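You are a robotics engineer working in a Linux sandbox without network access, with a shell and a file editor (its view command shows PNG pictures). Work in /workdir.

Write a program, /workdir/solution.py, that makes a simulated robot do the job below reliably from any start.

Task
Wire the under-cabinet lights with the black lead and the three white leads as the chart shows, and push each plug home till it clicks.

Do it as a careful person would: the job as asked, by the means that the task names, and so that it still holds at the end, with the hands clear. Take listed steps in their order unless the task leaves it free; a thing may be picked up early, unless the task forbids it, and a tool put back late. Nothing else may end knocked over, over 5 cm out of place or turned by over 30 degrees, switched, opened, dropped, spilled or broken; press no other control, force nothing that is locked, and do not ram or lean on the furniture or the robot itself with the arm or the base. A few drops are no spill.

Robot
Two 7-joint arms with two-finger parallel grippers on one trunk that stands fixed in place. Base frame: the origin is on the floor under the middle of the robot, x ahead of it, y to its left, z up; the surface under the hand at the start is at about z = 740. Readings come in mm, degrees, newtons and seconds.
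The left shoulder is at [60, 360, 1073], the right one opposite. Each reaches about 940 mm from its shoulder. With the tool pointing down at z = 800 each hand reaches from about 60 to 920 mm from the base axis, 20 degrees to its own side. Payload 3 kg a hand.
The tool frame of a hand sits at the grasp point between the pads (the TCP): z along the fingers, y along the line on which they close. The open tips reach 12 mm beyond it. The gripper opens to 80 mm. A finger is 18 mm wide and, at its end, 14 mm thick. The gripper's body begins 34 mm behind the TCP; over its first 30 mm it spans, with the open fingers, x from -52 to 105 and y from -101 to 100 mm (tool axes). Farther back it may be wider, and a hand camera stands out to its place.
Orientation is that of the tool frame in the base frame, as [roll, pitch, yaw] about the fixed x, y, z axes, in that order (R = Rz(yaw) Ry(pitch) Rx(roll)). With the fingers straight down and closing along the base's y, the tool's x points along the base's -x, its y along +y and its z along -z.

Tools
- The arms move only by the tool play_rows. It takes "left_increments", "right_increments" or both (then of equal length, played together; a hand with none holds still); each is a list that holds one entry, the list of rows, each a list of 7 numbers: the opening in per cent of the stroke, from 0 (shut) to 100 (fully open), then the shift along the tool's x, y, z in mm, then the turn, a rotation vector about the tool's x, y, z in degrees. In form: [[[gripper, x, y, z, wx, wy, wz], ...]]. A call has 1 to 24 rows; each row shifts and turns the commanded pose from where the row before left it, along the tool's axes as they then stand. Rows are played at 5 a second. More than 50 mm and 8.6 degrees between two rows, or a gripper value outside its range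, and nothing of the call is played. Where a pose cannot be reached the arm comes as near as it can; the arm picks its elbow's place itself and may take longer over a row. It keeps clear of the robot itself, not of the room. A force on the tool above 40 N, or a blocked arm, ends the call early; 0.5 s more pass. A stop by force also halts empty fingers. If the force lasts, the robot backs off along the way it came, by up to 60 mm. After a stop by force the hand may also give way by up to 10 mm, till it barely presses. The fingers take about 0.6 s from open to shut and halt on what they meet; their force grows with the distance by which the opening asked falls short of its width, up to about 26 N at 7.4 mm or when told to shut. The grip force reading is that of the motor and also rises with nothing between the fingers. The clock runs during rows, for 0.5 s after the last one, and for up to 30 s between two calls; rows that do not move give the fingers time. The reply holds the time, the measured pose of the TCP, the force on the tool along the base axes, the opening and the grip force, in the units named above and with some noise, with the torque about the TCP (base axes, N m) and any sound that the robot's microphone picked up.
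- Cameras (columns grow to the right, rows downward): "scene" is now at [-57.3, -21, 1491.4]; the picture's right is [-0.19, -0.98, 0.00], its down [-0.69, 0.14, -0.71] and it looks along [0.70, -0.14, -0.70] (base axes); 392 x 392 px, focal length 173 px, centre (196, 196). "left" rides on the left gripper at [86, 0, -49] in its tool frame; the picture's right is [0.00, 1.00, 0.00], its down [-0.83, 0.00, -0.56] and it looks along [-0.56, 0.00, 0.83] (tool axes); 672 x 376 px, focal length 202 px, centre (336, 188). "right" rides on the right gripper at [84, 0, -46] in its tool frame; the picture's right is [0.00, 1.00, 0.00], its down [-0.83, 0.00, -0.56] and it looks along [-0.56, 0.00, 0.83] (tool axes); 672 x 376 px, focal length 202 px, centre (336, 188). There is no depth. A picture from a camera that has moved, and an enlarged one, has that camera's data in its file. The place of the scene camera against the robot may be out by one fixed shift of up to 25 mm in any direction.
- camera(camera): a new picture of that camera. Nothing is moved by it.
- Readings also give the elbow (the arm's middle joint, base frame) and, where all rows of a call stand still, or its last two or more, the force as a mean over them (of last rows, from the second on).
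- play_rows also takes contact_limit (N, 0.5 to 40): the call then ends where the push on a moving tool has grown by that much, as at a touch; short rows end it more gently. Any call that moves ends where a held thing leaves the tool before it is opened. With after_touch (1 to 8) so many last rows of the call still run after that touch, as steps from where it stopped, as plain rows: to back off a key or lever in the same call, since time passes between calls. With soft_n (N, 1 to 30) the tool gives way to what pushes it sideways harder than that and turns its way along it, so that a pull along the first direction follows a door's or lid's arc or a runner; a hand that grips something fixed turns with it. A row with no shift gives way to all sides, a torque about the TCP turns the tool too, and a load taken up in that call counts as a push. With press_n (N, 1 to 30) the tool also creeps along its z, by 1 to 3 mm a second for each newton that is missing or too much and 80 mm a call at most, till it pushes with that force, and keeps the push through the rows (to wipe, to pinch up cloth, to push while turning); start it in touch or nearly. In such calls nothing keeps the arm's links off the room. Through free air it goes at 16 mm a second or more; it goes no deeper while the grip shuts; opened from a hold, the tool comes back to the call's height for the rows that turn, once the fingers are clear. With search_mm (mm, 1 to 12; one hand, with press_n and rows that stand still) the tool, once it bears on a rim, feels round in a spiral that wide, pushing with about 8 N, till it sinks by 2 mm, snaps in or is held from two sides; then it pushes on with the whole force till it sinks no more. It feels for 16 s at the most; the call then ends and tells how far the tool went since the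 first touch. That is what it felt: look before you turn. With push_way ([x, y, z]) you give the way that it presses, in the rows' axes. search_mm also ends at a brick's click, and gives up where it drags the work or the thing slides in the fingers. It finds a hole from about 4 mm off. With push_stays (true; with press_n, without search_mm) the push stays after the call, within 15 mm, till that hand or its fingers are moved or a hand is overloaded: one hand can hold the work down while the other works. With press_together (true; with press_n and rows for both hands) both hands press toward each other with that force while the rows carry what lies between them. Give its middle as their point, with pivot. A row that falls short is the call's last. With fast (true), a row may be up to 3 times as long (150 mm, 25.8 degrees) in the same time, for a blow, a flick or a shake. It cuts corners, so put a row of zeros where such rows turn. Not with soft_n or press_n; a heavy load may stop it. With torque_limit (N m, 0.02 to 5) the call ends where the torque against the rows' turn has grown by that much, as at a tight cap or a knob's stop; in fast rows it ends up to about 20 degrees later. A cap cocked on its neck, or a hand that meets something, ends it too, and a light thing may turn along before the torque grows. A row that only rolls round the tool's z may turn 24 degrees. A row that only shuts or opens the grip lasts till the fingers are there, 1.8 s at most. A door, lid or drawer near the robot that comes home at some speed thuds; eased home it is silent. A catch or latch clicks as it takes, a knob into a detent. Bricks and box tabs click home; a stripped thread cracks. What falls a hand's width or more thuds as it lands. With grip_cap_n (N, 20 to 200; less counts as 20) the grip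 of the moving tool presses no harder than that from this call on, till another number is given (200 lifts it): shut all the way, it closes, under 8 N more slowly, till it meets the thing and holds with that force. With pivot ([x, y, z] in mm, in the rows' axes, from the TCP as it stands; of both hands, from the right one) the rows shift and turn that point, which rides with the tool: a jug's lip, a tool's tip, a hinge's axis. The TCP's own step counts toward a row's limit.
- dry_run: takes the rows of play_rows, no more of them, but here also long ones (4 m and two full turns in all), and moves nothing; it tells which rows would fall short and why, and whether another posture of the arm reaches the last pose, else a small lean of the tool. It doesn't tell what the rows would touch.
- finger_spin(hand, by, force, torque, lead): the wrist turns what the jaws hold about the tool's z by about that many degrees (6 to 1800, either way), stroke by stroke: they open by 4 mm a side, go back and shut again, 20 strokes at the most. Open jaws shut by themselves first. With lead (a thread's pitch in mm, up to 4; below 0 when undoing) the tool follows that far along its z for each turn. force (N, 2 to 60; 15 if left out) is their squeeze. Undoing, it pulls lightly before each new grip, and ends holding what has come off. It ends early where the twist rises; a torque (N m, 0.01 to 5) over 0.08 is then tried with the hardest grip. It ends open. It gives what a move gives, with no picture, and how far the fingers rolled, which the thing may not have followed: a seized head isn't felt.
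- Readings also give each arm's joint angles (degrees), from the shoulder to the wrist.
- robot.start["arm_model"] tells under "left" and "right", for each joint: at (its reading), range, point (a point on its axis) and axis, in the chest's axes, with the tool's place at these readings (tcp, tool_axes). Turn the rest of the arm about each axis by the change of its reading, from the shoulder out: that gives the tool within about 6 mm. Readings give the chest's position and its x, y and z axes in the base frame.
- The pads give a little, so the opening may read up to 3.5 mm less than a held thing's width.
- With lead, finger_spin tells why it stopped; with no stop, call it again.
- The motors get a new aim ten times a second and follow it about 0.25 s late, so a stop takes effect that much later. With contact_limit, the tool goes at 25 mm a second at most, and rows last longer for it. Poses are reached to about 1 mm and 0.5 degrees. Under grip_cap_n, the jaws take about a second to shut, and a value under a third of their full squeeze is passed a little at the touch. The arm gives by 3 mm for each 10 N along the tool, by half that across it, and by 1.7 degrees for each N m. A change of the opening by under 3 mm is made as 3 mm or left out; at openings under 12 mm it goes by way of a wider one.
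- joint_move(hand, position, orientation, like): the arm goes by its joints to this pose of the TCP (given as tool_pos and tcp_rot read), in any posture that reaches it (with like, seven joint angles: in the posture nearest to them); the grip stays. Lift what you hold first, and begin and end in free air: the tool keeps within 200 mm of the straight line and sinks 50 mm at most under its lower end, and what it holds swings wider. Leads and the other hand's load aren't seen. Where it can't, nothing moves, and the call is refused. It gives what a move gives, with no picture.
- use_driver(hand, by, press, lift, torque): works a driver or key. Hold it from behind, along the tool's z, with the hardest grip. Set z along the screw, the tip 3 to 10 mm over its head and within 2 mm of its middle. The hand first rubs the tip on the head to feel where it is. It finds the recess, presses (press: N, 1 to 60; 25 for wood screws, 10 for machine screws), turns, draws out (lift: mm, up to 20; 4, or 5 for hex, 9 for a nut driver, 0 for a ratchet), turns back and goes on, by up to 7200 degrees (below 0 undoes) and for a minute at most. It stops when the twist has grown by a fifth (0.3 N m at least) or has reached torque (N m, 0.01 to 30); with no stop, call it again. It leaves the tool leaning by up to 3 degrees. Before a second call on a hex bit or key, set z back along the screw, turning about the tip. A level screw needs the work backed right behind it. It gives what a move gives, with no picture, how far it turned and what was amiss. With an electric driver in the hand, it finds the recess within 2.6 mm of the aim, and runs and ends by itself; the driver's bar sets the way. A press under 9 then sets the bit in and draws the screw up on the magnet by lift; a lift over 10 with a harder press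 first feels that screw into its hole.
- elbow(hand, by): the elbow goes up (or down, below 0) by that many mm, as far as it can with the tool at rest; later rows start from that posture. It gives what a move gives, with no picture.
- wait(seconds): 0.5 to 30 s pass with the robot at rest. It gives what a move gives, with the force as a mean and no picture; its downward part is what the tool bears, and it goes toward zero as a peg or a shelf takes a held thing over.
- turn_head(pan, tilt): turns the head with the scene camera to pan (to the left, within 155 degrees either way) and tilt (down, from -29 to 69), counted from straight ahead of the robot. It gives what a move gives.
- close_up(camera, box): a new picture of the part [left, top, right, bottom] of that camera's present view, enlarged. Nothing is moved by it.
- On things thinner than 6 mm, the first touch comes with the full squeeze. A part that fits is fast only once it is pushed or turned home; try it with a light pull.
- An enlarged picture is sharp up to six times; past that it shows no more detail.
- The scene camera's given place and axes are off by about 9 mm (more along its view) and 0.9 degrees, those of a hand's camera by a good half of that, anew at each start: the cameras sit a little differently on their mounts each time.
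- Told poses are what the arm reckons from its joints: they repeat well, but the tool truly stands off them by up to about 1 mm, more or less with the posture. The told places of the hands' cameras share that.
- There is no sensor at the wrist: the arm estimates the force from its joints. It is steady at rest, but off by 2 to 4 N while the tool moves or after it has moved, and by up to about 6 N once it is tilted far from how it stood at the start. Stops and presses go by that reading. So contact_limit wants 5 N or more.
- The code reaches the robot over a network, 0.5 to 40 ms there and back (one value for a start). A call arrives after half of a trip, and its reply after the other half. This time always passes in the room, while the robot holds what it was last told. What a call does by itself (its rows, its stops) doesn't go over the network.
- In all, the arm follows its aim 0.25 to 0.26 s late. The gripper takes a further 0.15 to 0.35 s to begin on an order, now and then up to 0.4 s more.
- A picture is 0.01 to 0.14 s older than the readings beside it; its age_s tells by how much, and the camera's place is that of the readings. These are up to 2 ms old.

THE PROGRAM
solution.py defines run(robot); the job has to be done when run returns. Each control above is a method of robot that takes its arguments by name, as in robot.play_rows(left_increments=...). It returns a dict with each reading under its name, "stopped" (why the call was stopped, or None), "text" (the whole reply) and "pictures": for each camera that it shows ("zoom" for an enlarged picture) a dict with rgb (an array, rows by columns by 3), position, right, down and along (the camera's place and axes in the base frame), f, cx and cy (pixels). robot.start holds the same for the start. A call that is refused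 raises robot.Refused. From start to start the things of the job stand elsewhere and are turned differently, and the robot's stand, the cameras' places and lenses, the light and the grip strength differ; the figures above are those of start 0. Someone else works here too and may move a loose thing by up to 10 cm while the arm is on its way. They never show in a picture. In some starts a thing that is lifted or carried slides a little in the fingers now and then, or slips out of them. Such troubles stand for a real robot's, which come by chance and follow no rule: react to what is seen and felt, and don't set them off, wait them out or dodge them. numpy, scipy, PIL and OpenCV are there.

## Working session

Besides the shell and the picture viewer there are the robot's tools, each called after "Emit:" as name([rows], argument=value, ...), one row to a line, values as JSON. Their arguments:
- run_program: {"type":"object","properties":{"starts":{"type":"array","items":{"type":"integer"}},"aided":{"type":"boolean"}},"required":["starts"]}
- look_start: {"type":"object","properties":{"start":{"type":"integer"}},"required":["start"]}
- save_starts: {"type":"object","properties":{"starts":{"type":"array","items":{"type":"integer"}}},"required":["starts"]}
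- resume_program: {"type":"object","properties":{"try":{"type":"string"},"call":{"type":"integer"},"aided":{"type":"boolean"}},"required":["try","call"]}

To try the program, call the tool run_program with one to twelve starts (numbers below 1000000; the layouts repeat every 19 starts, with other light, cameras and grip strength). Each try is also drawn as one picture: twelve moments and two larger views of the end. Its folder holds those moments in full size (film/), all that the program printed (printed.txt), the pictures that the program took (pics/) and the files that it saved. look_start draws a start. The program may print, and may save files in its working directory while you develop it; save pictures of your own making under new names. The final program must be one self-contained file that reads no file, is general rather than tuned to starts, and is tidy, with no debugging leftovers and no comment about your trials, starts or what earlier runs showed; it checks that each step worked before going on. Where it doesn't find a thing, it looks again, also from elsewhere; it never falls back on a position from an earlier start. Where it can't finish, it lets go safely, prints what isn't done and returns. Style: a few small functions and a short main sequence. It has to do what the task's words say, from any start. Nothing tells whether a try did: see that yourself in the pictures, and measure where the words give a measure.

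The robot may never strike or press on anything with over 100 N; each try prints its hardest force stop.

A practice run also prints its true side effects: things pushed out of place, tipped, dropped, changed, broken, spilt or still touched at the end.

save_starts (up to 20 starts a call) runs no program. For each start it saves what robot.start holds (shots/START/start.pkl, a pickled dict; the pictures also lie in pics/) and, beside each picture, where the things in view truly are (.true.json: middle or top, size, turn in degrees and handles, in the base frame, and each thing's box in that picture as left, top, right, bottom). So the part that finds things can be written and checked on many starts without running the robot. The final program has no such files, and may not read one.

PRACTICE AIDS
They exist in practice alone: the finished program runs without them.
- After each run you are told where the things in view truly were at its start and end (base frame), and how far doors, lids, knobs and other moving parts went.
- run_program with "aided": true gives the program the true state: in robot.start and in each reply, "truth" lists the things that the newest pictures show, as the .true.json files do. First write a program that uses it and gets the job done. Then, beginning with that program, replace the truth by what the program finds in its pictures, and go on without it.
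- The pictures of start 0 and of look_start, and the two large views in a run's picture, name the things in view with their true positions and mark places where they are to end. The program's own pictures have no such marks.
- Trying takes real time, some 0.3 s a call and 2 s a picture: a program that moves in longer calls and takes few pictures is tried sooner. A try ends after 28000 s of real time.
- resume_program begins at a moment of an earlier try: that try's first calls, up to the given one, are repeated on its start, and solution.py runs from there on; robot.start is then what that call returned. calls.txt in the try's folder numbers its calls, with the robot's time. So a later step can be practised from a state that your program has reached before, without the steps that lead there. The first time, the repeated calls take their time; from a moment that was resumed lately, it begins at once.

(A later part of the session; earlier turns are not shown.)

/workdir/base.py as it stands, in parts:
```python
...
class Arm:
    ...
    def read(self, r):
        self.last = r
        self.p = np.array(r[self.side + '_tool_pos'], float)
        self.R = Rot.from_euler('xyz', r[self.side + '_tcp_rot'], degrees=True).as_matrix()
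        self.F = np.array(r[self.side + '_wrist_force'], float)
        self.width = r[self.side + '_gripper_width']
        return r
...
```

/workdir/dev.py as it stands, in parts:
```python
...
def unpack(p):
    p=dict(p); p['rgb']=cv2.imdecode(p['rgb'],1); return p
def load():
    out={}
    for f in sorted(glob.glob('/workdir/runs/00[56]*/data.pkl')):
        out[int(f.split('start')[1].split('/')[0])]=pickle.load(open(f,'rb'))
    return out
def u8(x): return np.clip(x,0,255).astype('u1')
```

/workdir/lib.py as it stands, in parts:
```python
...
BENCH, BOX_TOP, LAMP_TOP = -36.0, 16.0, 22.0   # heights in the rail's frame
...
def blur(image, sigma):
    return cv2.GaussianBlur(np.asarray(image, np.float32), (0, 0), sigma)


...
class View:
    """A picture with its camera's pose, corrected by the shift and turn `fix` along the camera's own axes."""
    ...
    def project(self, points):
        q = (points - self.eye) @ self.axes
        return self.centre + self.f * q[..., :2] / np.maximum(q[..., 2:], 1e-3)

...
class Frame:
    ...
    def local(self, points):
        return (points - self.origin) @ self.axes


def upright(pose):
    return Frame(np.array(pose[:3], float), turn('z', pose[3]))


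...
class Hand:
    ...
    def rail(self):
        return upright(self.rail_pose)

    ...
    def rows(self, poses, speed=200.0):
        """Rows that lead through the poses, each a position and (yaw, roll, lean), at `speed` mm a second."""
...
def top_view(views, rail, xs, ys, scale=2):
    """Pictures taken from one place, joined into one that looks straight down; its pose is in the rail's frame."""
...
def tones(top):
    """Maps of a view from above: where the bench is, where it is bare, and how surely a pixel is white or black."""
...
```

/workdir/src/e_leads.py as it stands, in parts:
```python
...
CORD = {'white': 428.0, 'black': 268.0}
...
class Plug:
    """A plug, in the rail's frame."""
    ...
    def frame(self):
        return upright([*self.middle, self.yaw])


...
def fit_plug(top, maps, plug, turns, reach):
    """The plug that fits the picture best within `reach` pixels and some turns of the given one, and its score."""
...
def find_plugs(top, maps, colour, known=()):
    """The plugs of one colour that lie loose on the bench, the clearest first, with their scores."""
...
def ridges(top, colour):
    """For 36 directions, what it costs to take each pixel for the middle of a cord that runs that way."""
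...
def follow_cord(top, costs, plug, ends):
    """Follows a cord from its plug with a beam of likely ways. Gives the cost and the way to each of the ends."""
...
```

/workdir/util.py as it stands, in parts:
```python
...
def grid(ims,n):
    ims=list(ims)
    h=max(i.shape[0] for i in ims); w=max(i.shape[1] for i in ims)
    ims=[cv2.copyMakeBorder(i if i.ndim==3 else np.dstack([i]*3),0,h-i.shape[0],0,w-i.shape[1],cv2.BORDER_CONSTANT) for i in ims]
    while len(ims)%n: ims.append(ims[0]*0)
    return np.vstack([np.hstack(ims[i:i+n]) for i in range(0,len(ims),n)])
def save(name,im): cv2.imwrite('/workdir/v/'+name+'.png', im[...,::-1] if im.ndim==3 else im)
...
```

```bash
cd /workdir; cat src/e_leads.py; cat dev.py t1.py collect.py util.py
```

```text
# ---------------------------------------------------------------- plugs and leads

def ring(x, radius):
    angles = np.linspace(0, 2 * np.pi, 16, endpoint=False)
    return np.c_[np.full(16, x), radius * np.cos(angles), radius * np.sin(angles)]


def rounded_box(half, radius):
    ball = np.vstack([ring(radius * np.sin(a), radius * np.cos(a)) for a in np.radians([-90, -45, 0, 45, 90])])
    return np.vstack([np.multiply(s, np.subtract(half, radius)) + ball for s in itertools.product((-1, 1), repeat=3)])


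# A plug's convex parts. Its frame lies in the middle of the body, with x along the pin.
BODY, RELIEF = rounded_box((14, 6, 6), 1.5), np.vstack([ring(-14, 4.2), ring(-24, 3)])
PIN, STUB = np.vstack([ring(14, 2.75), ring(22.5, 2.75), ring(24, 1.4)]), np.vstack([ring(-24, 2), ring(-36, 2)])
RAIL_BLOCK = np.array(list(itertools.product((-2, 68), (-325, 300), (BENCH, BOX_TOP))))
CORD = {'white': 428.0, 'black': 268.0}


@dataclass(eq=False)
class Plug:
    """A plug, in the rail's frame."""
    colour: str
    middle: np.ndarray
    yaw: float
    socket: str = None
    mate: 'Plug' = field(default=None, repr=False)
    cord: np.ndarray = field(default=None, repr=False)   # the way of its cord, from here to the mate

    @property
    def frame(self):
        return upright([*self.middle, self.yaw])


def seated(colour, socket):
    return Plug(colour, socket_point(socket) - 14 * X, 0.0, socket)


def top_view(views, rail, xs, ys, scale=2):
    """Pictures taken from one place, joined into one that looks straight down; its pose is in the rail's frame."""
    eye, height = rail.local(views[0].eye), BENCH + 2
    points = rail(grid(np.arange(xs[1], xs[0], -1 / scale), np.arange(ys[1], ys[0], -1 / scale), height))
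    rgb, done = np.zeros(points.shape, np.float32), np.zeros(points.shape[:2], bool)
    for view in views:
        part, shown = view.warp(points), view.shows(points)
        if (shown & done).sum() > 500:
            part *= rgb[shown & done].mean(0) / part[shown & done].mean(0)
        rgb[shown & ~done] = part[shown & ~done]
        done |= shown
    rgb = rgb[tuple(ndimage.distance_transform_edt(~done, return_distances=False, return_indices=True))]
    return View(dict(rgb=rgb, position=eye, right=-Y, down=-X, along=-Z, f=scale * (eye[2] - height), shown=done,
                     cx=(ys[1] - eye[1]) * scale + 0.5, cy=(xs[1] - eye[0]) * scale + 0.5))


def tones(top):
    """Maps of a view from above: where the bench is, where it is bare, and how surely a pixel is white or black."""
    rgb, shown = blur(top.rgb, 0.8) + 8, top.picture['shown']
    tint, light = np.log(rgb[..., 0] / rgb[..., 2]), rgb.mean(2)
    tint -= np.percentile(tint[shown], 65)
    bare = (tint > -0.2) & (tint < 0.3) & shown
    labels, _ = ndimage.label(cv2.morphologyEx(cv2.medianBlur(bare.astype(np.uint8), 9), cv2.MORPH_CLOSE, np.ones((25, 25))))
    board = cv2.findNonZero((labels == np.bincount(labels[labels > 0]).argmax()).astype(np.uint8))
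    bench = cv2.fillConvexPoly(np.zeros(bare.shape, np.uint8), cv2.convexHull(board), 1)
    cv2.fillConvexPoly(bench, cv2.convexHull(top.project(RAIL_BLOCK).astype(np.int32)), 0)
    bare &= bench > 0
    shade = light / np.sqrt(np.median(light[bare]) * (blur(light * bare, 20) + 0.1) / (blur(bare, 20) + 1e-3))
    plain, dark = np.clip((-tint - 0.12) / 0.2, 0, 1), np.clip((0.88 - shade) / 0.16, 0, 1)
    maps = dict(white=plain * (1 - dark), black=np.maximum(plain, np.clip((0.5 - shade) / 0.15, 0, 1)) * dark)
    return dict(bench=bench > 0, bare=bare, **{k: np.where(bench, m, 0.3).astype(np.float32) for k, m in maps.items()})


def silhouette(view, frame, parts, corner, size):
    """The parts as the camera would see them, in a square of the picture."""
    mask = np.zeros((size, size), np.uint8)
    for part in parts:
        pixels = np.round((view.project(frame(part)) - corner) * 16).astype(np.int32)
        cv2.fillConvexPoly(mask, cv2.convexHull(pixels), 1, shift=4)
    return mask > 0


def fit_plug(top, maps, plug, turns, reach):
    """The plug that fits the picture best within `reach` pixels and some turns of the given one, and its score."""
    half = 100
    corner = np.round(top.project(plug.middle)).astype(int) - half
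    own, other = (cv2.getRectSubPix(maps[colour], (2 * (half + reach),) * 2, (corner + half - 0.5).tolist())
                  for colour in sorted(CORD, key=lambda c: c != plug.colour))
    best = (-9, plug)
    for yaw in plug.yaw + np.asarray(turns):
        body, tail, pin = (silhouette(top, upright([*plug.middle, yaw]), parts, corner, 2 * half)
                           for parts in ([BODY], [RELIEF, STUB], [PIN]))
        distance = cv2.distanceTransform((~(body | tail | pin)).astype(np.uint8), cv2.DIST_L2, 3)
        body, tail, pin, round_it = (a / np.float32(max(a.sum(), 1)) for a in
                                     (body, tail & ~body, pin & ~body, (distance > 0) & (distance < 7)))
        match = (cv2.matchTemplate(own, 0.75 * body + 0.2 * tail + 0.05 * pin - 0.8 * round_it, cv2.TM_CCORR)
                 + cv2.matchTemplate(other, 0.4 * body + 0.1 * tail + 0.05 * pin - 0.15 * round_it, cv2.TM_CCORR))
        i, j = np.unravel_index(match.argmax(), match.shape)
        if match[i, j] > best[0]:
            shift = np.array([reach - i, reach - j, 0]) * (top.eye[2] - plug.middle[2]) / top.f
            best = (match[i, j], Plug(plug.colour, plug.middle + shift, (yaw + 180) % 360 - 180))
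    return best


def find_plugs(top, maps, colour, known=()):
    """The plugs of one colour that lie loose on the bench, the clearest first, with their scores."""
    thick = blur(maps[colour] * maps['bench'], 7)
    found = []
    for row, column in np.argwhere((thick == ndimage.maximum_filter(thick, 21)) & (thick > 0.45)):
        place = top.eye + top.axes @ [*(np.array([column, row]) - top.centre) / top.f, 1] * (top.eye[2] - BENCH - 6)
        _, plug = fit_plug(top, maps, Plug(colour, place, 0.0), range(0, 360, 10), 24)
        found.append(fit_plug(top, maps, plug, range(-8, 9, 2), 6))
    kept = []
    for score, plug in sorted(found, key=lambda f: -f[0]):
        if all((abs(p.frame.local(plug.middle)[:2]) > (26, 10)).any() for _, p in kept):
            kept.append((score, plug))
    return kept


def ridges(top, colour):
    """For 36 directions, what it costs to take each pixel for the middle of a cord that runs that way."""
    image = np.log(top.rgb[..., 2] + 10) if colour == 'white' else -np.log(top.rgb[..., 0] + 10)
    x, y = -np.mgrid[-15:16, -15:16] / 2
    costs = []
    for angle in np.radians(np.arange(0, 180, 5)):
        along, across = x * np.cos(angle) + y * np.sin(angle), y * np.cos(angle) - x * np.sin(angle)
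        middle, left, right = (cv2.filter2D(image, -1, k / k.sum()) for k in
                               (np.exp(-along ** 2 / 12 - (across - side) ** 2 / 0.8) for side in (0, 2.8, -2.8)))
        height = 0.6 * (middle - np.maximum(left, right)) + 0.4 * (middle - (left + right) / 2)
        costs.append(np.exp(-np.maximum(height, 0) / 0.12).astype(np.float16))
    return np.array(costs)


def cord_height(plug, distance):
    """A cord's usual height at some distance from its plug: it arches down from a socket."""
    share = np.clip(distance / (130 if plug.socket else 40), 0, 1)
    return plug.middle[2] + (BENCH + 2 - plug.middle[2]) * share ** 2 * (3 - 2 * share)


def follow_cord(top, costs, plug, ends):
    """Follows a cord from its plug with a beam of likely ways. Gives the cost and the way to each of the ends."""
    step, length, bends = 4.0, CORD[plug.colour], np.radians([0, -3, 3, -7, 7, -12, 12, -20, 20])
    places, headings = plug.frame([[-24, side, 0] for side in np.arange(-2, 2.1, 0.5)]), np.full(9, np.radians(plug.yaw + 180))
    totals, trail, best = np.zeros(9), [], {end: (np.inf, None) for end in ends}
    for count in range(1, int((length + 40) / step)):
        parents = np.repeat(np.arange(len(places)), len(bends))
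        bend = np.tile(bends, len(places))
        headings = headings[parents] + bend
        drop = max(cord_height(plug, count * step), *(cord_height(e, length - count * step) for e in ends)) - places[0, 2]
        run = np.sqrt(step ** 2 - drop ** 2)
        before, places = places[parents], places[parents] + np.c_[run * np.cos(headings), run * np.sin(headings), 0 * bend + drop]
        a, b = top.project(before), top.project(places)
        way = np.round(np.degrees(np.arctan2(*(a - b).T)) / 5).astype(int) % 36
        column, row = np.clip(np.round((a + b) / 2).astype(int), 0, np.array(costs.shape[:0:-1]) - 1).T
        totals = totals[parents] + costs[way, row, column] + 6 * bend ** 2
        order = np.argsort(totals)
        cells = np.round(np.c_[places[order, :2] * 1.3, np.degrees(headings[order]) / 4]).astype(np.int64) @ [1 << 32, 1 << 16, 1]
        keep = order[np.sort(np.unique(cells, return_index=True)[1])[:2500]]
        places, headings, totals = places[keep], headings[keep], totals[keep]
        trail.append((places, parents[keep]))
        for end in ends:
            gap = end.frame.local(places) + 24 * X
            excess = (count * step - gap[:, 0] - length) / (9 if plug.socket else 4)
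            arrival = (totals * length / (count * step) + np.minimum(gap[:, 1] ** 2 / 4, 50) + np.maximum(abs(gap[:, 0]) - 4, 0)
                       + 6 * (1 - np.cos(headings - np.radians(end.yaw))) + 6 * np.log1p(excess ** 2 / 4))
            if arrival.min() < best[end][0]:
                best[end] = (arrival.min(), (count, arrival.argmin()))
    return {end: (cost, way_back(trail[:at[0]], at[1])) for end, (cost, at) in best.items()}


def way_back(trail, index):
    way = []
    for places, parents in reversed(trail):
        way.append(places[index])
        index = parents[index]
    return np.array(way[::-1])


import glob,pickle,sys,time,os
import numpy as np, cv2
src=''.join(open(f).read() for f in sorted(glob.glob('/workdir/src/[a-y]_*.py')))
open('/workdir/lib.py','w').write(src)
from lib import *
from util import save, grid as tile
def unpack(p):
    p=dict(p); p['rgb']=cv2.imdecode(p['rgb'],1); return p
def load():
    out={}
    for f in sorted(glob.glob('/workdir/runs/00[56]*/data.pkl')):
        out[int(f.split('start')[1].split('/')[0])]=pickle.load(open(f,'rb'))
    return out
def u8(x): return np.clip(x,0,255).astype('u1')
from dev import *
D=load(); ims=[]
def matchings(l):
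    if not l: yield []; return
    for o in l[1:]:
        for m in matchings([x for x in l[1:] if x is not o]): yield [(l[0],o)]+m
for s in D:
  for side in ('right','left')[s%2:][:1]:
    d=D[s][side]; rail=upright(d['rail'])
    t0=time.time()
    top=top_view([View(unpack(t),d['fix']) for t in d['tiles'][1:]],rail,(-240,20),(-430,480))
    maps=tones(top)
    line=''; im=u8(top.rgb).copy()
    for col,n in (('white',6),('black',2)):
        f=find_plugs(top,maps,col)
        T=np.array([t['centre'] for t in d['things'] if t['name']==col+' plug'])
        err=[np.linalg.norm((T-rail(p.middle))[:,:2],axis=1).min() for sc,p in f[:n]]
        flip=sum(np.sign(p.yaw)!=np.sign(rail(p.middle)[1]-40) for sc,p in f[:n])
        line+=f' | {col} {f[min(n,len(f))-1][0]:.2f}/{f[n][0] if len(f)>n else 0:.2f} err {max(err):.1f} flip {flip}'
        P=[p for sc,p in f[:n]]; costs=ridges(top,col); W={}
        for i,p in enumerate(P[:-1]):
            for e,w in follow_cord(top,costs,p,P[i+1:]).items(): W[p,e]=w
        M=sorted([(sum(W[k][0] for k in m),m) for m in matchings(P)],key=lambda x:x[0])
        idx=lambda p:int(np.linalg.norm((T-rail(p.middle))[:,:2],axis=1).argmin())//2
        line+=f' ok {all(idx(a)==idx(b) for a,b in M[0][1])} {[round(x[0]) for x in M[:2]]} L {[round(len(W[k][1])*4-(k[1].frame.local(W[k][1][-1])[0]+24)) for k in M[0][1]]}'
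        for k,c in zip(M[0][1],[(255,0,0),(0,160,0),(0,0,255)]):
            cv2.polylines(im,[top.project(W[k][1]).round().astype('i4')],False,c,2)
    print(s,side,line,round(time.time()-t0,1),flush=True)
    if s in (13,14,10): ims.append(im[:330,150:])
save('a',cv2.resize(np.vstack(ims),None,fx=.75,fy=.75,interpolation=cv2.INTER_AREA))
def run(robot):
    import pickle
    hands = [Hand(robot, 'right'), Hand(robot, 'left')]
    out = {'truth': {}}
    def keep(v):
        p = dict(v.picture); p['rgb'] = cv2.imencode('.png', p['rgb'])[1]; return p
    for h in hands: h.park()
    out['scene'] = [keep(View(robot.camera(camera='scene')['pictures']['scene']))]
    rough = None
    for h in hands:
        if rough is None:
            h.move(([640, 0, 1030], (0, 0, -10)))
            rough = find_rail(h.look())
            sv = View(out['scene'][0] | {'rgb': cv2.imdecode(out['scene'][0]['rgb'], 1)})
        calibrate(h, rough)
        rough = h.rail_pose
        angles = (h.rail_pose[3], 0, -10)
        h.move((h.rail([-130, 20, 300]) - attitude(angles) @ h.mount.origin, angles))
        r = robot.camera(camera=h.side)
        things = r['truth']['things'] if isinstance(r['truth'], dict) else r['truth']
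        tiles = [keep(View(r['pictures'][h.side]))]
        for top in (0, 112):
            for left in (8, 224, 440):
                tiles.append(keep(View(robot.close_up(camera=h.side, box=[left, top, left + 224, top + 125])['pictures']['zoom'])))
        near = []
        for k, t in enumerate(things):
            if 'plug' in t['name'] and t['centre'][1] * h.sign > 40 * h.sign:
                c = np.array(t['centre'], float)
                ends = np.array([e for l in things if 'lead' in l['name'] and l['name'][0] == t['name'][0] for e in l['corners']])
                e = ends[np.argmin(np.where((ends - c)[:, 1] * h.sign < 0, abs(np.linalg.norm(ends - c, axis=1) - 22), 99))]
                yaw = np.degrees(np.arctan2(*(c - e)[1::-1]))
                h.opening = 26
                h.move(([*c[:2], 815], (yaw, 0, 0)))
                near.append((t, yaw, keep(h.look(c + grid([-40, 40], [-45, 45], 0)))))
        out[h.side] = dict(fix=h.fix, rail=h.rail_pose, tiles=tiles, near=near, things=things)
        h.opening = 80
        h.park()
    px = sv.project(h.rail(grid([60, 330], [-300, 300], [-35, 300]).reshape(-1, 3)))
    out['scene'].append(keep(View(robot.close_up(camera='scene', box=[int(v) for v in (*px.min(0), *px.max(0))])['pictures']['zoom'])))
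    pickle.dump(out, open('data.pkl', 'wb'))
import numpy as np, cv2, pickle, json
def ortho(p, z, x0=500, x1=950, y0=-450, y1=400, s=1.0):
    # rows: x decreasing, columns: y decreasing
    ys = y1 - (np.arange(int((y1-y0)*s))+.5)/s
    xs = x1 - (np.arange(int((x1-x0)*s))+.5)/s
    Y,X = np.meshgrid(ys,xs)
    P = np.stack([X,Y,np.full_like(X,z)],-1)-np.asarray(p['position'])
    d = P@np.asarray(p['along'])
    u = p['cx']+p['f']*(P@np.asarray(p['right']))/d-.5
    v = p['cy']+p['f']*(P@np.asarray(p['down']))/d-.5
    u[d<=0]=-1
    return cv2.remap(p['rgb'],u.astype('f4'),v.astype('f4'),cv2.INTER_CUBIC)
def grid(ims,n):
    ims=list(ims)
    h=max(i.shape[0] for i in ims); w=max(i.shape[1] for i in ims)
    ims=[cv2.copyMakeBorder(i if i.ndim==3 else np.dstack([i]*3),0,h-i.shape[0],0,w-i.shape[1],cv2.BORDER_CONSTANT) for i in ims]
    while len(ims)%n: ims.append(ims[0]*0)
    return np.vstack([np.hstack(ims[i:i+n]) for i in range(0,len(ims),n)])
def save(name,im): cv2.imwrite('/workdir/v/'+name+'.png', im[...,::-1] if im.ndim==3 else im)
def ray(p,u,v):
    d=np.asarray(p['along'])+np.asarray(p['right'])*(u-p['cx'])/p['f']+np.asarray(p['down'])*(v-p['cy'])/p['f']
    return np.asarray(p['position'],float), d/np.linalg.norm(d)
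def tri(rays):
    A=np.zeros((3,3));b=np.zeros(3)
    for o,d in rays:
        M=np.eye(3)-np.outer(d,d);A+=M;b+=M@o
    x=np.linalg.solve(A,b)
    return x.round(1),[round(float(np.linalg.norm(np.cross(x-o,d))),1) for o,d in rays]
def plane(p,o,eu,ev,w,h,s=1.0):
    U,V=np.meshgrid((np.arange(int(w*s))+.5)/s,(np.arange(int(h*s))+.5)/s)
    P=np.asarray(o,float)+U[...,None]*np.asarray(eu)+V[...,None]*np.asarray(ev)-np.asarray(p['position'])
    d = P@np.asarray(p['along'])
    u = p['cx']+p['f']*(P@np.asarray(p['right']))/d-.5
    v = p['cy']+p['f']*(P@np.asarray(p['down']))/d-.5
    u[d<=0]=-1
    return cv2.remap(p['rgb'],u.astype('f4'),v.astype('f4'),cv2.INTER_CUBIC)
from scipy.spatial.transform import Rotation as Rot
CAL0={'right':np.array([10.82,6.316,-10.552,0.291,0.329,-0.573]),'left':np.array([-0.689,0.788,3.496,-0.283,0.331,0.028])}
def fix(c,x):
    c=dict(c); A=np.array([c['right'],c['down'],c['along']]).T
    M=np.array([[0,1,0],[-.827,0,-.562],[-.562,0,.827]]).T
    R=A@M.T
    c['position']=c['position']+R@x[:3]
    A=A@Rot.from_rotvec(x[3:6],degrees=True).as_matrix()
    c['right'],c['down'],c['along']=A.T
    return c
def ticks(im,s,u0,v0,du,dv,step=10):
    im=im.copy()
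    for i in range(0,int(im.shape[1]/s)+1,step):
        cv2.line(im,(int(i*s),0),(int(i*s),8),(255,0,0),1)
        if i%(2*step)==0 or s>5: cv2.putText(im,str(u0+du*i),(int(i*s)-10,20),0,.4,(255,0,0),1)
    for i in range(0,int(im.shape[0]/s)+1,step):
        cv2.line(im,(0,int(i*s)),(8,int(i*s)),(255,0,0),1); cv2.putText(im,str(v0+dv*i),(10,int(i*s)+4),0,.4,(255,0,0),1)
    return im
```

View /workdir/start0/pics/000_scene.png

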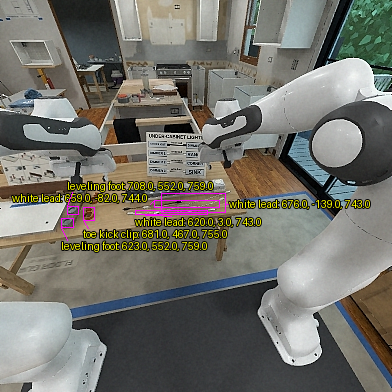

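```bash
cd /workdir; cat > t2.py <<'EOF'
from dev import *
import cProfile, pstats
D=load()
ims=[]
for s,side in ((13,'left'),(0,'right')):
    d=D[s][side]; rail=upright(d['rail'])
    t0=time.time()
    top=top_view([View(unpack(t),d['fix']) for t in d['tiles'][1:]],rail,(-240,20),(-430,480)); t1=time.time()
    maps=tones(top); t2=time.time()
    for c in ('white','black'):
        thick = blur(maps[c] * maps['bench'], 7)
        print(s,c,len(np.argwhere((thick == ndimage.maximum_filter(thick, 21)) & (thick > 0.45))))
    print(t1-t0,t2-t1)
    ims+= [u8(top.rgb), u8(np.dstack([maps['white'],maps['black'],maps['bench']*.3])*255)]
save('a',cv2.resize(np.vstack(ims),None,fx=.6,fy=.6,interpolation=cv2.INTER_AREA))
EOF
rm -f v/a.png; python3 t2.py
```

```text
13 white 1785
13 black 14
0.6150403022766113 0.15857529640197754
0 white 53
0 black 16
0.5533711910247803 0.16086220741271973
```

View /workdir/v/a.png

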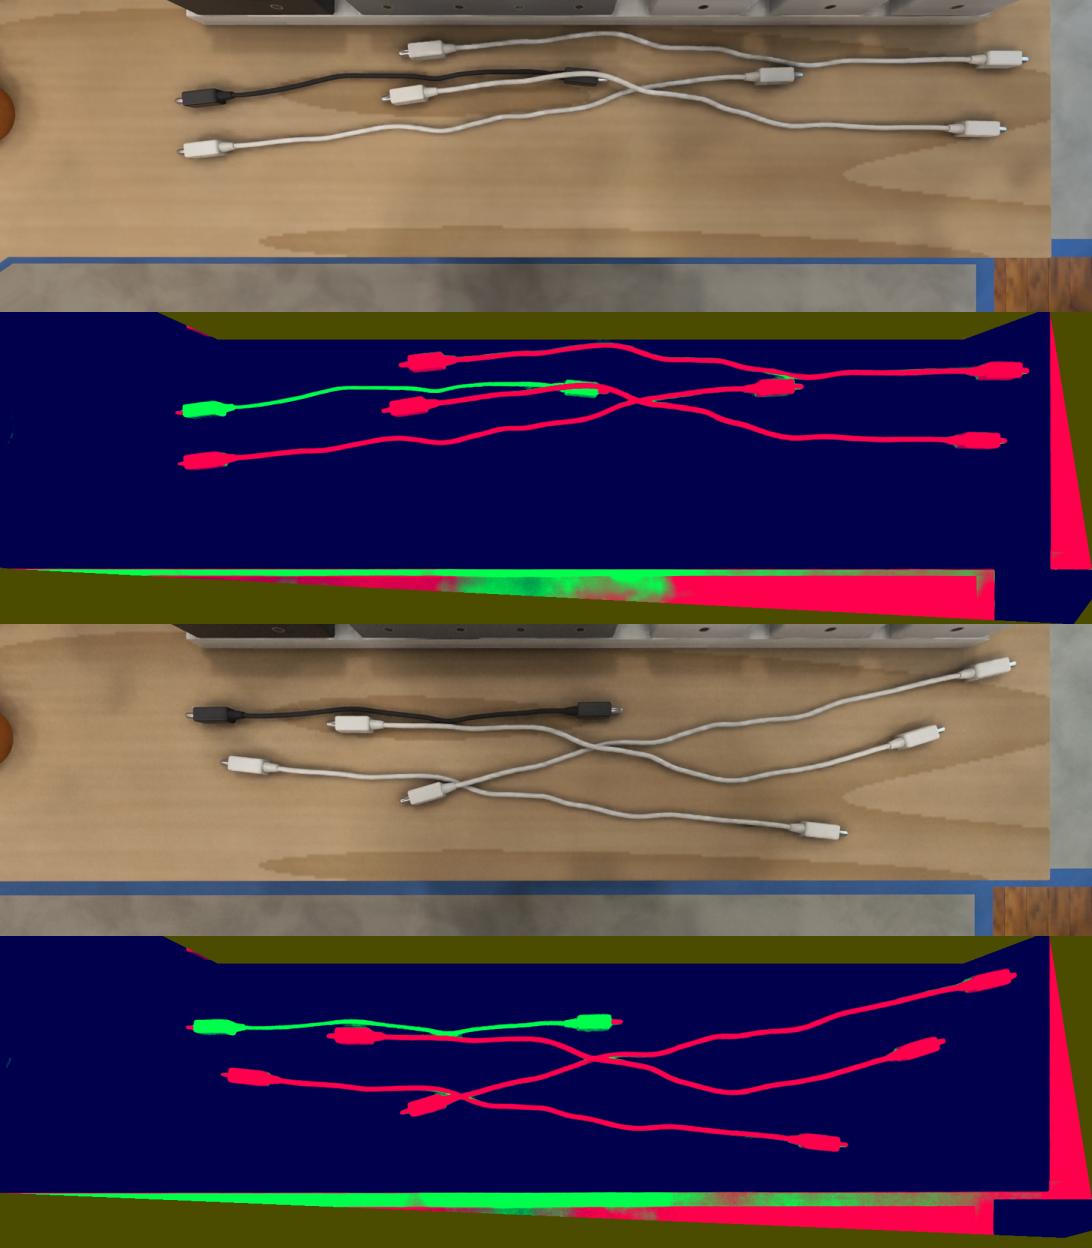

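```bash
cd /workdir; ls runs; for d in runs/00[1-4]*; do echo $d; ls $d/pics | grep png | wc -l; done; cat runs/004*/calls.txt | cut -c1-160 | tail -32
```

```text
002_start0
003_start0
004_start0
005_start0
005_start13
006_start1
006_start10
006_start11
006_start12
006_start14
006_start16
006_start17
006_start2
006_start22
006_start27
006_start5
006_start7
runs/002_start0
16
runs/003_start0
32
runs/004_start0
22
15 14.2 s close_up
16 14.3 s camera
17 16.8 s play_rows
18 18.1 s play_rows
19 19.1 s wait
20 19.1 s camera
21 19.1 s close_up
22 20.1 s play_rows
23 21.1 s wait
24 21.1 s close_up
25 21.1 s close_up
26 22.3 s play_rows
27 23.4 s play_rows
28 24.5 s play_rows
29 25.8 s play_rows
30 25.8 s close_up
31 26.9 s play_rows
32 28.1 s play_rows
33 29.2 s play_rows
34 29.2 s close_up
35 30.3 s play_rows
36 31.5 s play_rows
37 32.6 s play_rows
38 32.6 s close_up
39 33.8 s play_rows
40 34.9 s play_rows
41 34.9 s close_up
42 34.9 s close_up
43 37.3 s play_rows
44 38.2 s play_rows
45 38.2 s close_up
46 38.2 s camera
```

```bash
cd /workdir; ls runs/004_start0/pics | grep png | tr '\n' ' '; rm -f v/a.png; python3 - <<'EOF'
import cv2,glob,numpy as np
from util import *
fs=[f for f in sorted(glob.glob('runs/004_start0/pics/*.png'))]
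print([(f[-14:],cv2.imread(f).shape) for f in fs])
sel=[f for f in fs if 'zoom' in f][-10:-4]
save('a',grid([cv2.resize(cv2.imread(f)[...,::-1],(560,330)) for f in sel],2))
EOF
```

```text
000_left.png 000_right.png 000_scene.png 003_right.png 004_zoom.png 008_zoom.png 010_zoom.png 012_zoom.png 013_right.png 017_zoom.png 018_right.png 023_left.png 024_zoom.png 027_zoom.png 028_zoom.png 034_zoom.png 038_zoom.png 043_zoom.png 046_zoom.png 047_zoom.png 051_zoom.png 052_right.png [('s/000_left.png', (376, 672, 3)), ('/000_right.png', (376, 672, 3)), ('/000_scene.png', (392, 392, 3)), ('/003_right.png', (376, 672, 3)), ('s/004_zoom.png', (376, 672, 3)), ('s/008_zoom.png', (376, 672, 3)), ('s/010_zoom.png', (376, 672, 3)), ('s/012_zoom.png', (376, 672, 3)), ('/013_right.png', (376, 672, 3)), ('s/017_zoom.png', (376, 672, 3)), ('/018_right.png', (376, 672, 3)), ('s/023_left.png', (376, 672, 3)), ('s/024_zoom.png', (376, 672, 3)), ('s/027_zoom.png', (376, 672, 3)), ('s/028_zoom.png', (376, 672, 3)), ('s/034_zoom.png', (376, 672, 3)), ('s/038_zoom.png', (376, 672, 3)), ('s/043_zoom.png', (376, 672, 3)), ('s/046_zoom.png', (376, 672, 3)), ('s/047_zoom.png', (376, 672, 3)), ('s/051_zoom.png', (376, 672, 3)), ('/052_right.png', (376, 672, 3))]
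```

View /workdir/v/a.png

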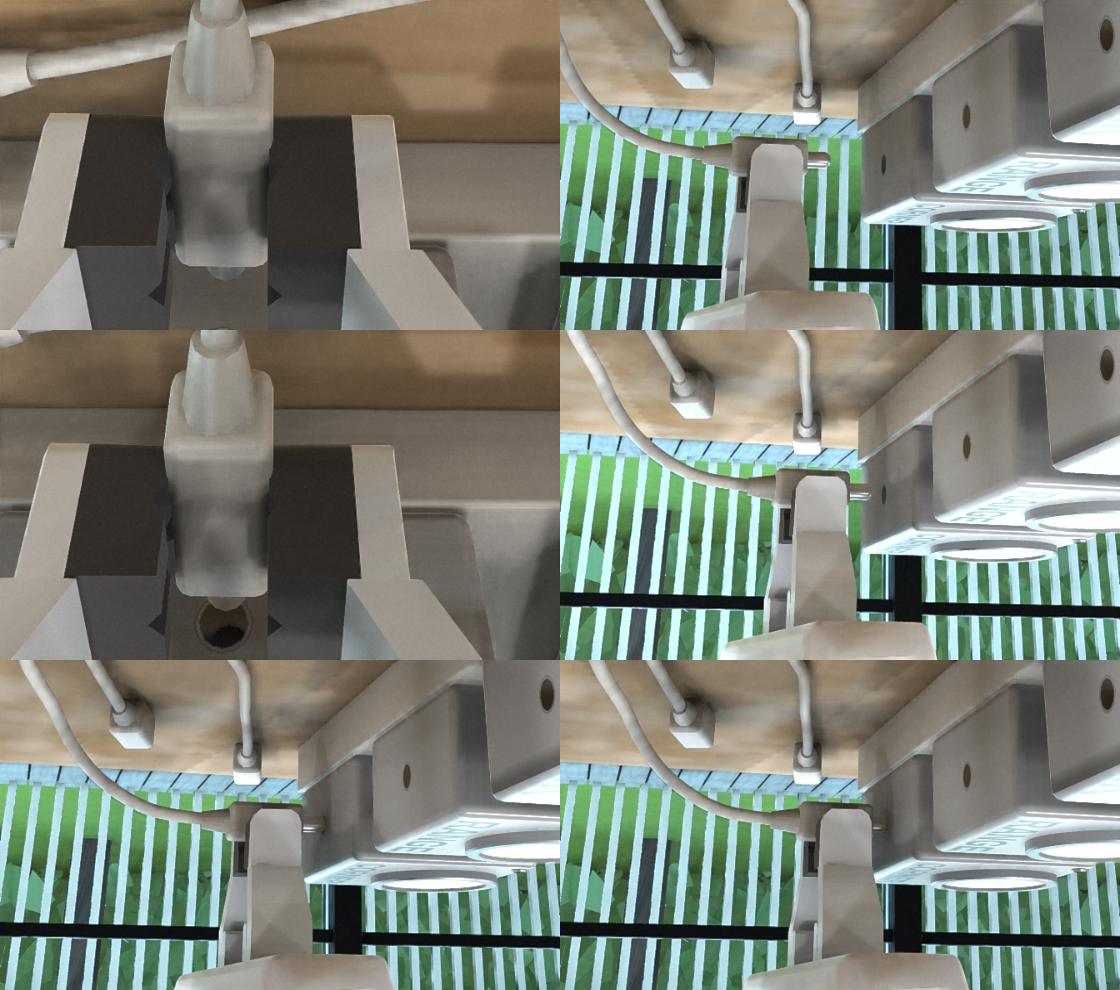

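```bash
cd /workdir; python3 - <<'EOF'
s=open('src/e_leads.py').read()
s=s.replace("CORD = {'white': 428.0, 'black': 268.0}","CORD = {'white': 426.5, 'black': 265.0}   # lengths between the plugs")
s=s.replace("""    labels, _ = ndimage.label(cv2.morphologyEx(cv2.medianBlur(bare.astype(np.uint8), 9), cv2.MORPH_CLOSE, np.ones((25, 25))))
    board = cv2.findNonZero((labels == np.bincount(labels[labels > 0]).argmax()).astype(np.uint8))
""","""    labels, _ = ndimage.label(cv2.morphologyEx(cv2.medianBlur(bare.astype(np.uint8), 9), cv2.MORPH_CLOSE, np.ones((13, 13))))
    board = cv2.findNonZero((labels == np.bincount(labels[labels > 0]).argmax()).astype(np.uint8))
""")
a=s.index('def find_plugs'); b=s.index('def ridges')
s=s[:a]+'''def find_plugs(top, maps):
    """What looks like a loose plug on the bench, the clearest first, with its score."""
    found, kept = [], []
    for colour in CORD:
        thick = (blur(maps[colour], 7) - blur(maps[colour], 25)) * maps['bench']
        peaks = np.argwhere((thick == ndimage.maximum_filter(thick, 21)) & (thick > 0.3))
        for row, column in sorted(peaks, key=lambda peak: -thick[tuple(peak)])[:16]:
            ray = top.axes @ [*(np.array([column, row]) - top.centre) / top.f, 1]
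            _, plug = fit_plug(top, maps, Plug(colour, top.eye + ray * (top.eye[2] - BENCH - 6), 0.0), range(0, 360, 10), 24)
            found.append(fit_plug(top, maps, plug, range(-8, 9, 2), 6))
    for score, plug in sorted(found, key=lambda f: -f[0]):
        if all((abs(p.frame.local(plug.middle)[:2]) > (26, 10)).any() for _, p in kept):
            kept.append((score, plug))
    return kept


'''+s[b:]
open('src/e_leads.py','w').write(s)
EOF
cat > t1.py <<'EOF'
from dev import *
D=load(); ims=[]
def matchings(l):
    if not l: yield []; return
    for o in l[1:]:
        for m in matchings([x for x in l[1:] if x is not o]): yield [(l[0],o)]+m
for s in D:
  for side in ('right','left')[s%2:][:1]:
    d=D[s][side]; rail=upright(d['rail'])
    t0=time.time()
    top=top_view([View(unpack(t),d['fix']) for t in d['tiles'][1:]],rail,(-240,20),(-430,480))
    maps=tones(top)
    line=''; im=u8(top.rgb).copy()
    F=find_plugs(top,maps); t1=time.time()
    for col,n in (('white',6),('black',2)):
        f=[x for x in F if x[1].colour==col]
        T=np.array([t['centre'] for t in d['things'] if t['name']==col+' plug'])
        err=[np.linalg.norm((T-rail(p.middle))[:,:2],axis=1).min() for sc,p in f[:n]]
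        flip=sum(np.sign(p.yaw)!=np.sign(rail(p.middle)[1]-40) for sc,p in f[:n])
        line+=f' | {col} {f[min(n,len(f))-1][0]:.2f}/{f[n][0] if len(f)>n else 0:.2f} err {max(err):.1f} flip {flip}'
        P=[p for sc,p in f[:n]]; costs=ridges(top,col); W={}
        for i,p in enumerate(P[:-1]):
            for e,w in follow_cord(top,costs,p,P[i+1:]).items(): W[p,e]=w
        M=sorted([(sum(W[k][0] for k in m),m) for m in matchings(P)],key=lambda x:x[0])
        idx=lambda p:int(np.linalg.norm((T-rail(p.middle))[:,:2],axis=1).argmin())//2
        line+=f' ok {all(idx(a)==idx(b) for a,b in M[0][1])} {[round(x[0]) for x in M[:2]]}'
    print(s,side,d['rail'][:2].round(),maps['bench'].mean().round(2),line,round(t1-t0,1),round(time.time()-t1,1),flush=True)
print([t for t in d['things'] if 'plug' in t['name'] or 'lead' in t['name']][:2])
EOF
timeout 550 python3 t1.py
```

```text
0 right [745. -32.] 0.72  | white 0.79/0.46 err 1.5 flip 0 ok True [6, 75] | black 0.77/0.44 err 1.2 flip 0 ok True [1] 4.3 10.6
13 left [745. -31.] 0.82  | white 0.82/0.54 err 1.8 flip 0 ok True [5, 80] | black 0.63/0.55 err 1.3 flip 0 ok True [1] 7.8 13.1
1 left [744. -30.] 0.79  | white 0.85/0.54 err 2.3 flip 0 ok True [4, 128] | black 0.76/0.60 err 1.8 flip 0 ok True [1] 5.9 9.6
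10 right [794.  18.] 0.73  | white 0.85/0.61 err 1.4 flip 0 ok True [10, 92] | black 0.78/0.62 err 0.2 flip 0 ok True [1] 4.2 12.7
11 left [744. -32.] 0.8  | white 0.86/0.57 err 2.0 flip 0 ok True [7, 132] | black 0.78/0.57 err 2.0 flip 0 ok True [1] 5.9 13.3
12 right [794.  17.] 0.74  | white 0.79/0.59 err 1.8 flip 0 ok True [4, 118] | black 0.78/0.61 err 1.2 flip 0 ok True [1] 6.1 11.7
14 right [745. -32.] 0.8  | white 0.77/0.56 err 1.6 flip 0 ok True [5, 39] | black 0.77/0.48 err 1.6 flip 0 ok True [1] 4.4 12.4
16 right [746. -33.] 0.81  | white 0.83/0.55 err 1.9 flip 0 ok True [6, 109] | black 0.78/0.57 err 1.9 flip 0 ok True [5] 7.7 13.0
17 left [743. -33.] 0.79  | white 0.83/0.57 err 2.6 flip 0 ok True [4, 120] | black 0.77/0.58 err 1.4 flip 0 ok True [1] 5.1 10.8
2 right [743.  17.] 0.81  | white 0.86/0.50 err 2.2 flip 0 ok True [7, 146] | black 0.75/0.57 err 2.1 flip 0 ok True [1] 7.9 13.3
22 right [745. -32.] 0.81  | white 0.85/0.54 err 0.9 flip 0 ok True [7, 216] | black 0.74/0.58 err 0.9 flip 0 ok True [1] 7.9 13.0
27 left [744. -33.] 0.8  | white 0.84/0.52 err 0.8 flip 0 ok True [6, 194] | black 0.77/0.57 err 1.0 flip 0 ok True [1] 8.1 13.6
5 left [745. -32.] 0.81  | white 0.85/0.54 err 1.8 flip 0 ok True [6, 166] | black 0.77/0.57 err 0.9 flip 0 ok True [1] 5.4 10.1
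7 left [744. -33.] 0.8  | white 0.83/0.54 err 2.4 flip 0 ok True [5, 159] | black 0.75/0.57 err 2.1 flip 0 ok True [1] 5.1 12.9
[{'name': 'black lead', 'centre': [693.0, 59.0, 743.0], 'corners': [[704.0, -75.0, 746.0], [682.0, 192.0, 746.0], [682.0, 192.0, 746.0], [704.0, -75.0, 746.0]], 'top_z': 746.0}, {'name': 'black plug', 'centre': [680.0, 214.0, 746.0], 'size': [12.0, 12.0, 48.0], 'yaw': -7.0, 'tilt': 90, 'foot_top_z': [740.0, 752.0]}]
```

```bash
cd /workdir; python3 - <<'EOF'
s=open('src/e_leads.py').read()
a=s.index("    labels, _ = ndimage.label(cv2.morph"); b=s.index("    cv2.fillConvexPoly(bench, cv2.convexHull(top.project(RAIL")
s=s[:a]+"""    rows, columns = (np.flatnonzero(ndimage.median_filter(bare.mean(axis), 41) > 0.3) for axis in (1, 0))
    bench = np.zeros(bare.shape, np.uint8)
    bench[:rows.max(initial=0) + 1, :columns.max(initial=0) + 1] = 1
"""+s[b:]
s=s.replace("[:2500]]","[:1200]]")
open('src/e_leads.py','w').write(s)
EOF
timeout 550 python3 t1.py | head -14
```

```text
0 right [745. -32.] 0.73  | white 0.79/0.46 err 1.5 flip 0 ok True [6, 74] | black 0.77/0.44 err 1.2 flip 0 ok True [1] 5.7 10.5
13 left [745. -31.] 0.73  | white 0.82/0.46 err 1.8 flip 0 ok True [5, 128] | black 0.63/0.40 err 1.3 flip 0 ok True [1] 4.9 10.7
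1 left [744. -30.] 0.73  | white 0.85/0.41 err 2.3 flip 0 ok True [4, 128] | black 0.76/0.00 err 1.8 flip 0 ok True [1] 4.9 7.9
10 right [794.  18.] 0.72  | white 0.85/0.61 err 1.4 flip 0 ok True [10, 92] | black 0.78/0.00 err 0.2 flip 0 ok True [1] 3.5 9.3
11 left [744. -32.] 0.72  | white 0.86/0.45 err 2.0 flip 0 ok True [7, 132] | black 0.78/0.00 err 2.0 flip 0 ok True [1] 4.8 10.2
12 right [794.  17.] 0.72  | white 0.79/0.41 err 1.8 flip 0 ok True [5, 125] | black 0.78/0.00 err 1.2 flip 0 ok True [1] 4.6 8.1
14 right [745. -32.] 0.73  | white 0.77/0.45 err 1.6 flip 0 ok True [5, 51] | black 0.77/0.00 err 1.6 flip 0 ok True [1] 4.1 10.4
16 right [746. -33.] 0.73  | white 0.83/0.41 err 1.9 flip 0 ok True [6, 112] | black 0.79/0.55 err 1.9 flip 0 ok True [5] 5.8 11.2
17 left [743. -33.] 0.72  | white 0.83/0.38 err 2.6 flip 0 ok True [4, 120] | black 0.77/0.46 err 1.4 flip 0 ok True [1] 5.4 10.6
2 right [743.  17.] 0.73  | white 0.86/0.42 err 2.2 flip 0 ok True [6, 146] | black 0.75/0.35 err 2.1 flip 0 ok True [1] 5.8 10.9
22 right [745. -32.] 0.73  | white 0.85/0.54 err 0.9 flip 0 ok True [7, 216] | black 0.74/0.00 err 0.9 flip 0 ok True [1] 5.1 9.8
27 left [744. -33.] 0.73  | white 0.84/0.39 err 0.8 flip 0 ok True [6, 194] | black 0.77/0.47 err 1.0 flip 0 ok True [1] 5.1 8.2
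5 left [745. -32.] 0.73  | white 0.85/0.40 err 1.8 flip 0 ok True [6, 166] | black 0.77/0.37 err 0.9 flip 0 ok True [1] 4.2 10.2
7 left [744. -33.] 0.72  | white 0.83/0.51 err 2.4 flip 0 ok True [5, 159] | black 0.75/0.40 err 2.1 flip 0 ok True [1] 5.2 9.9
```

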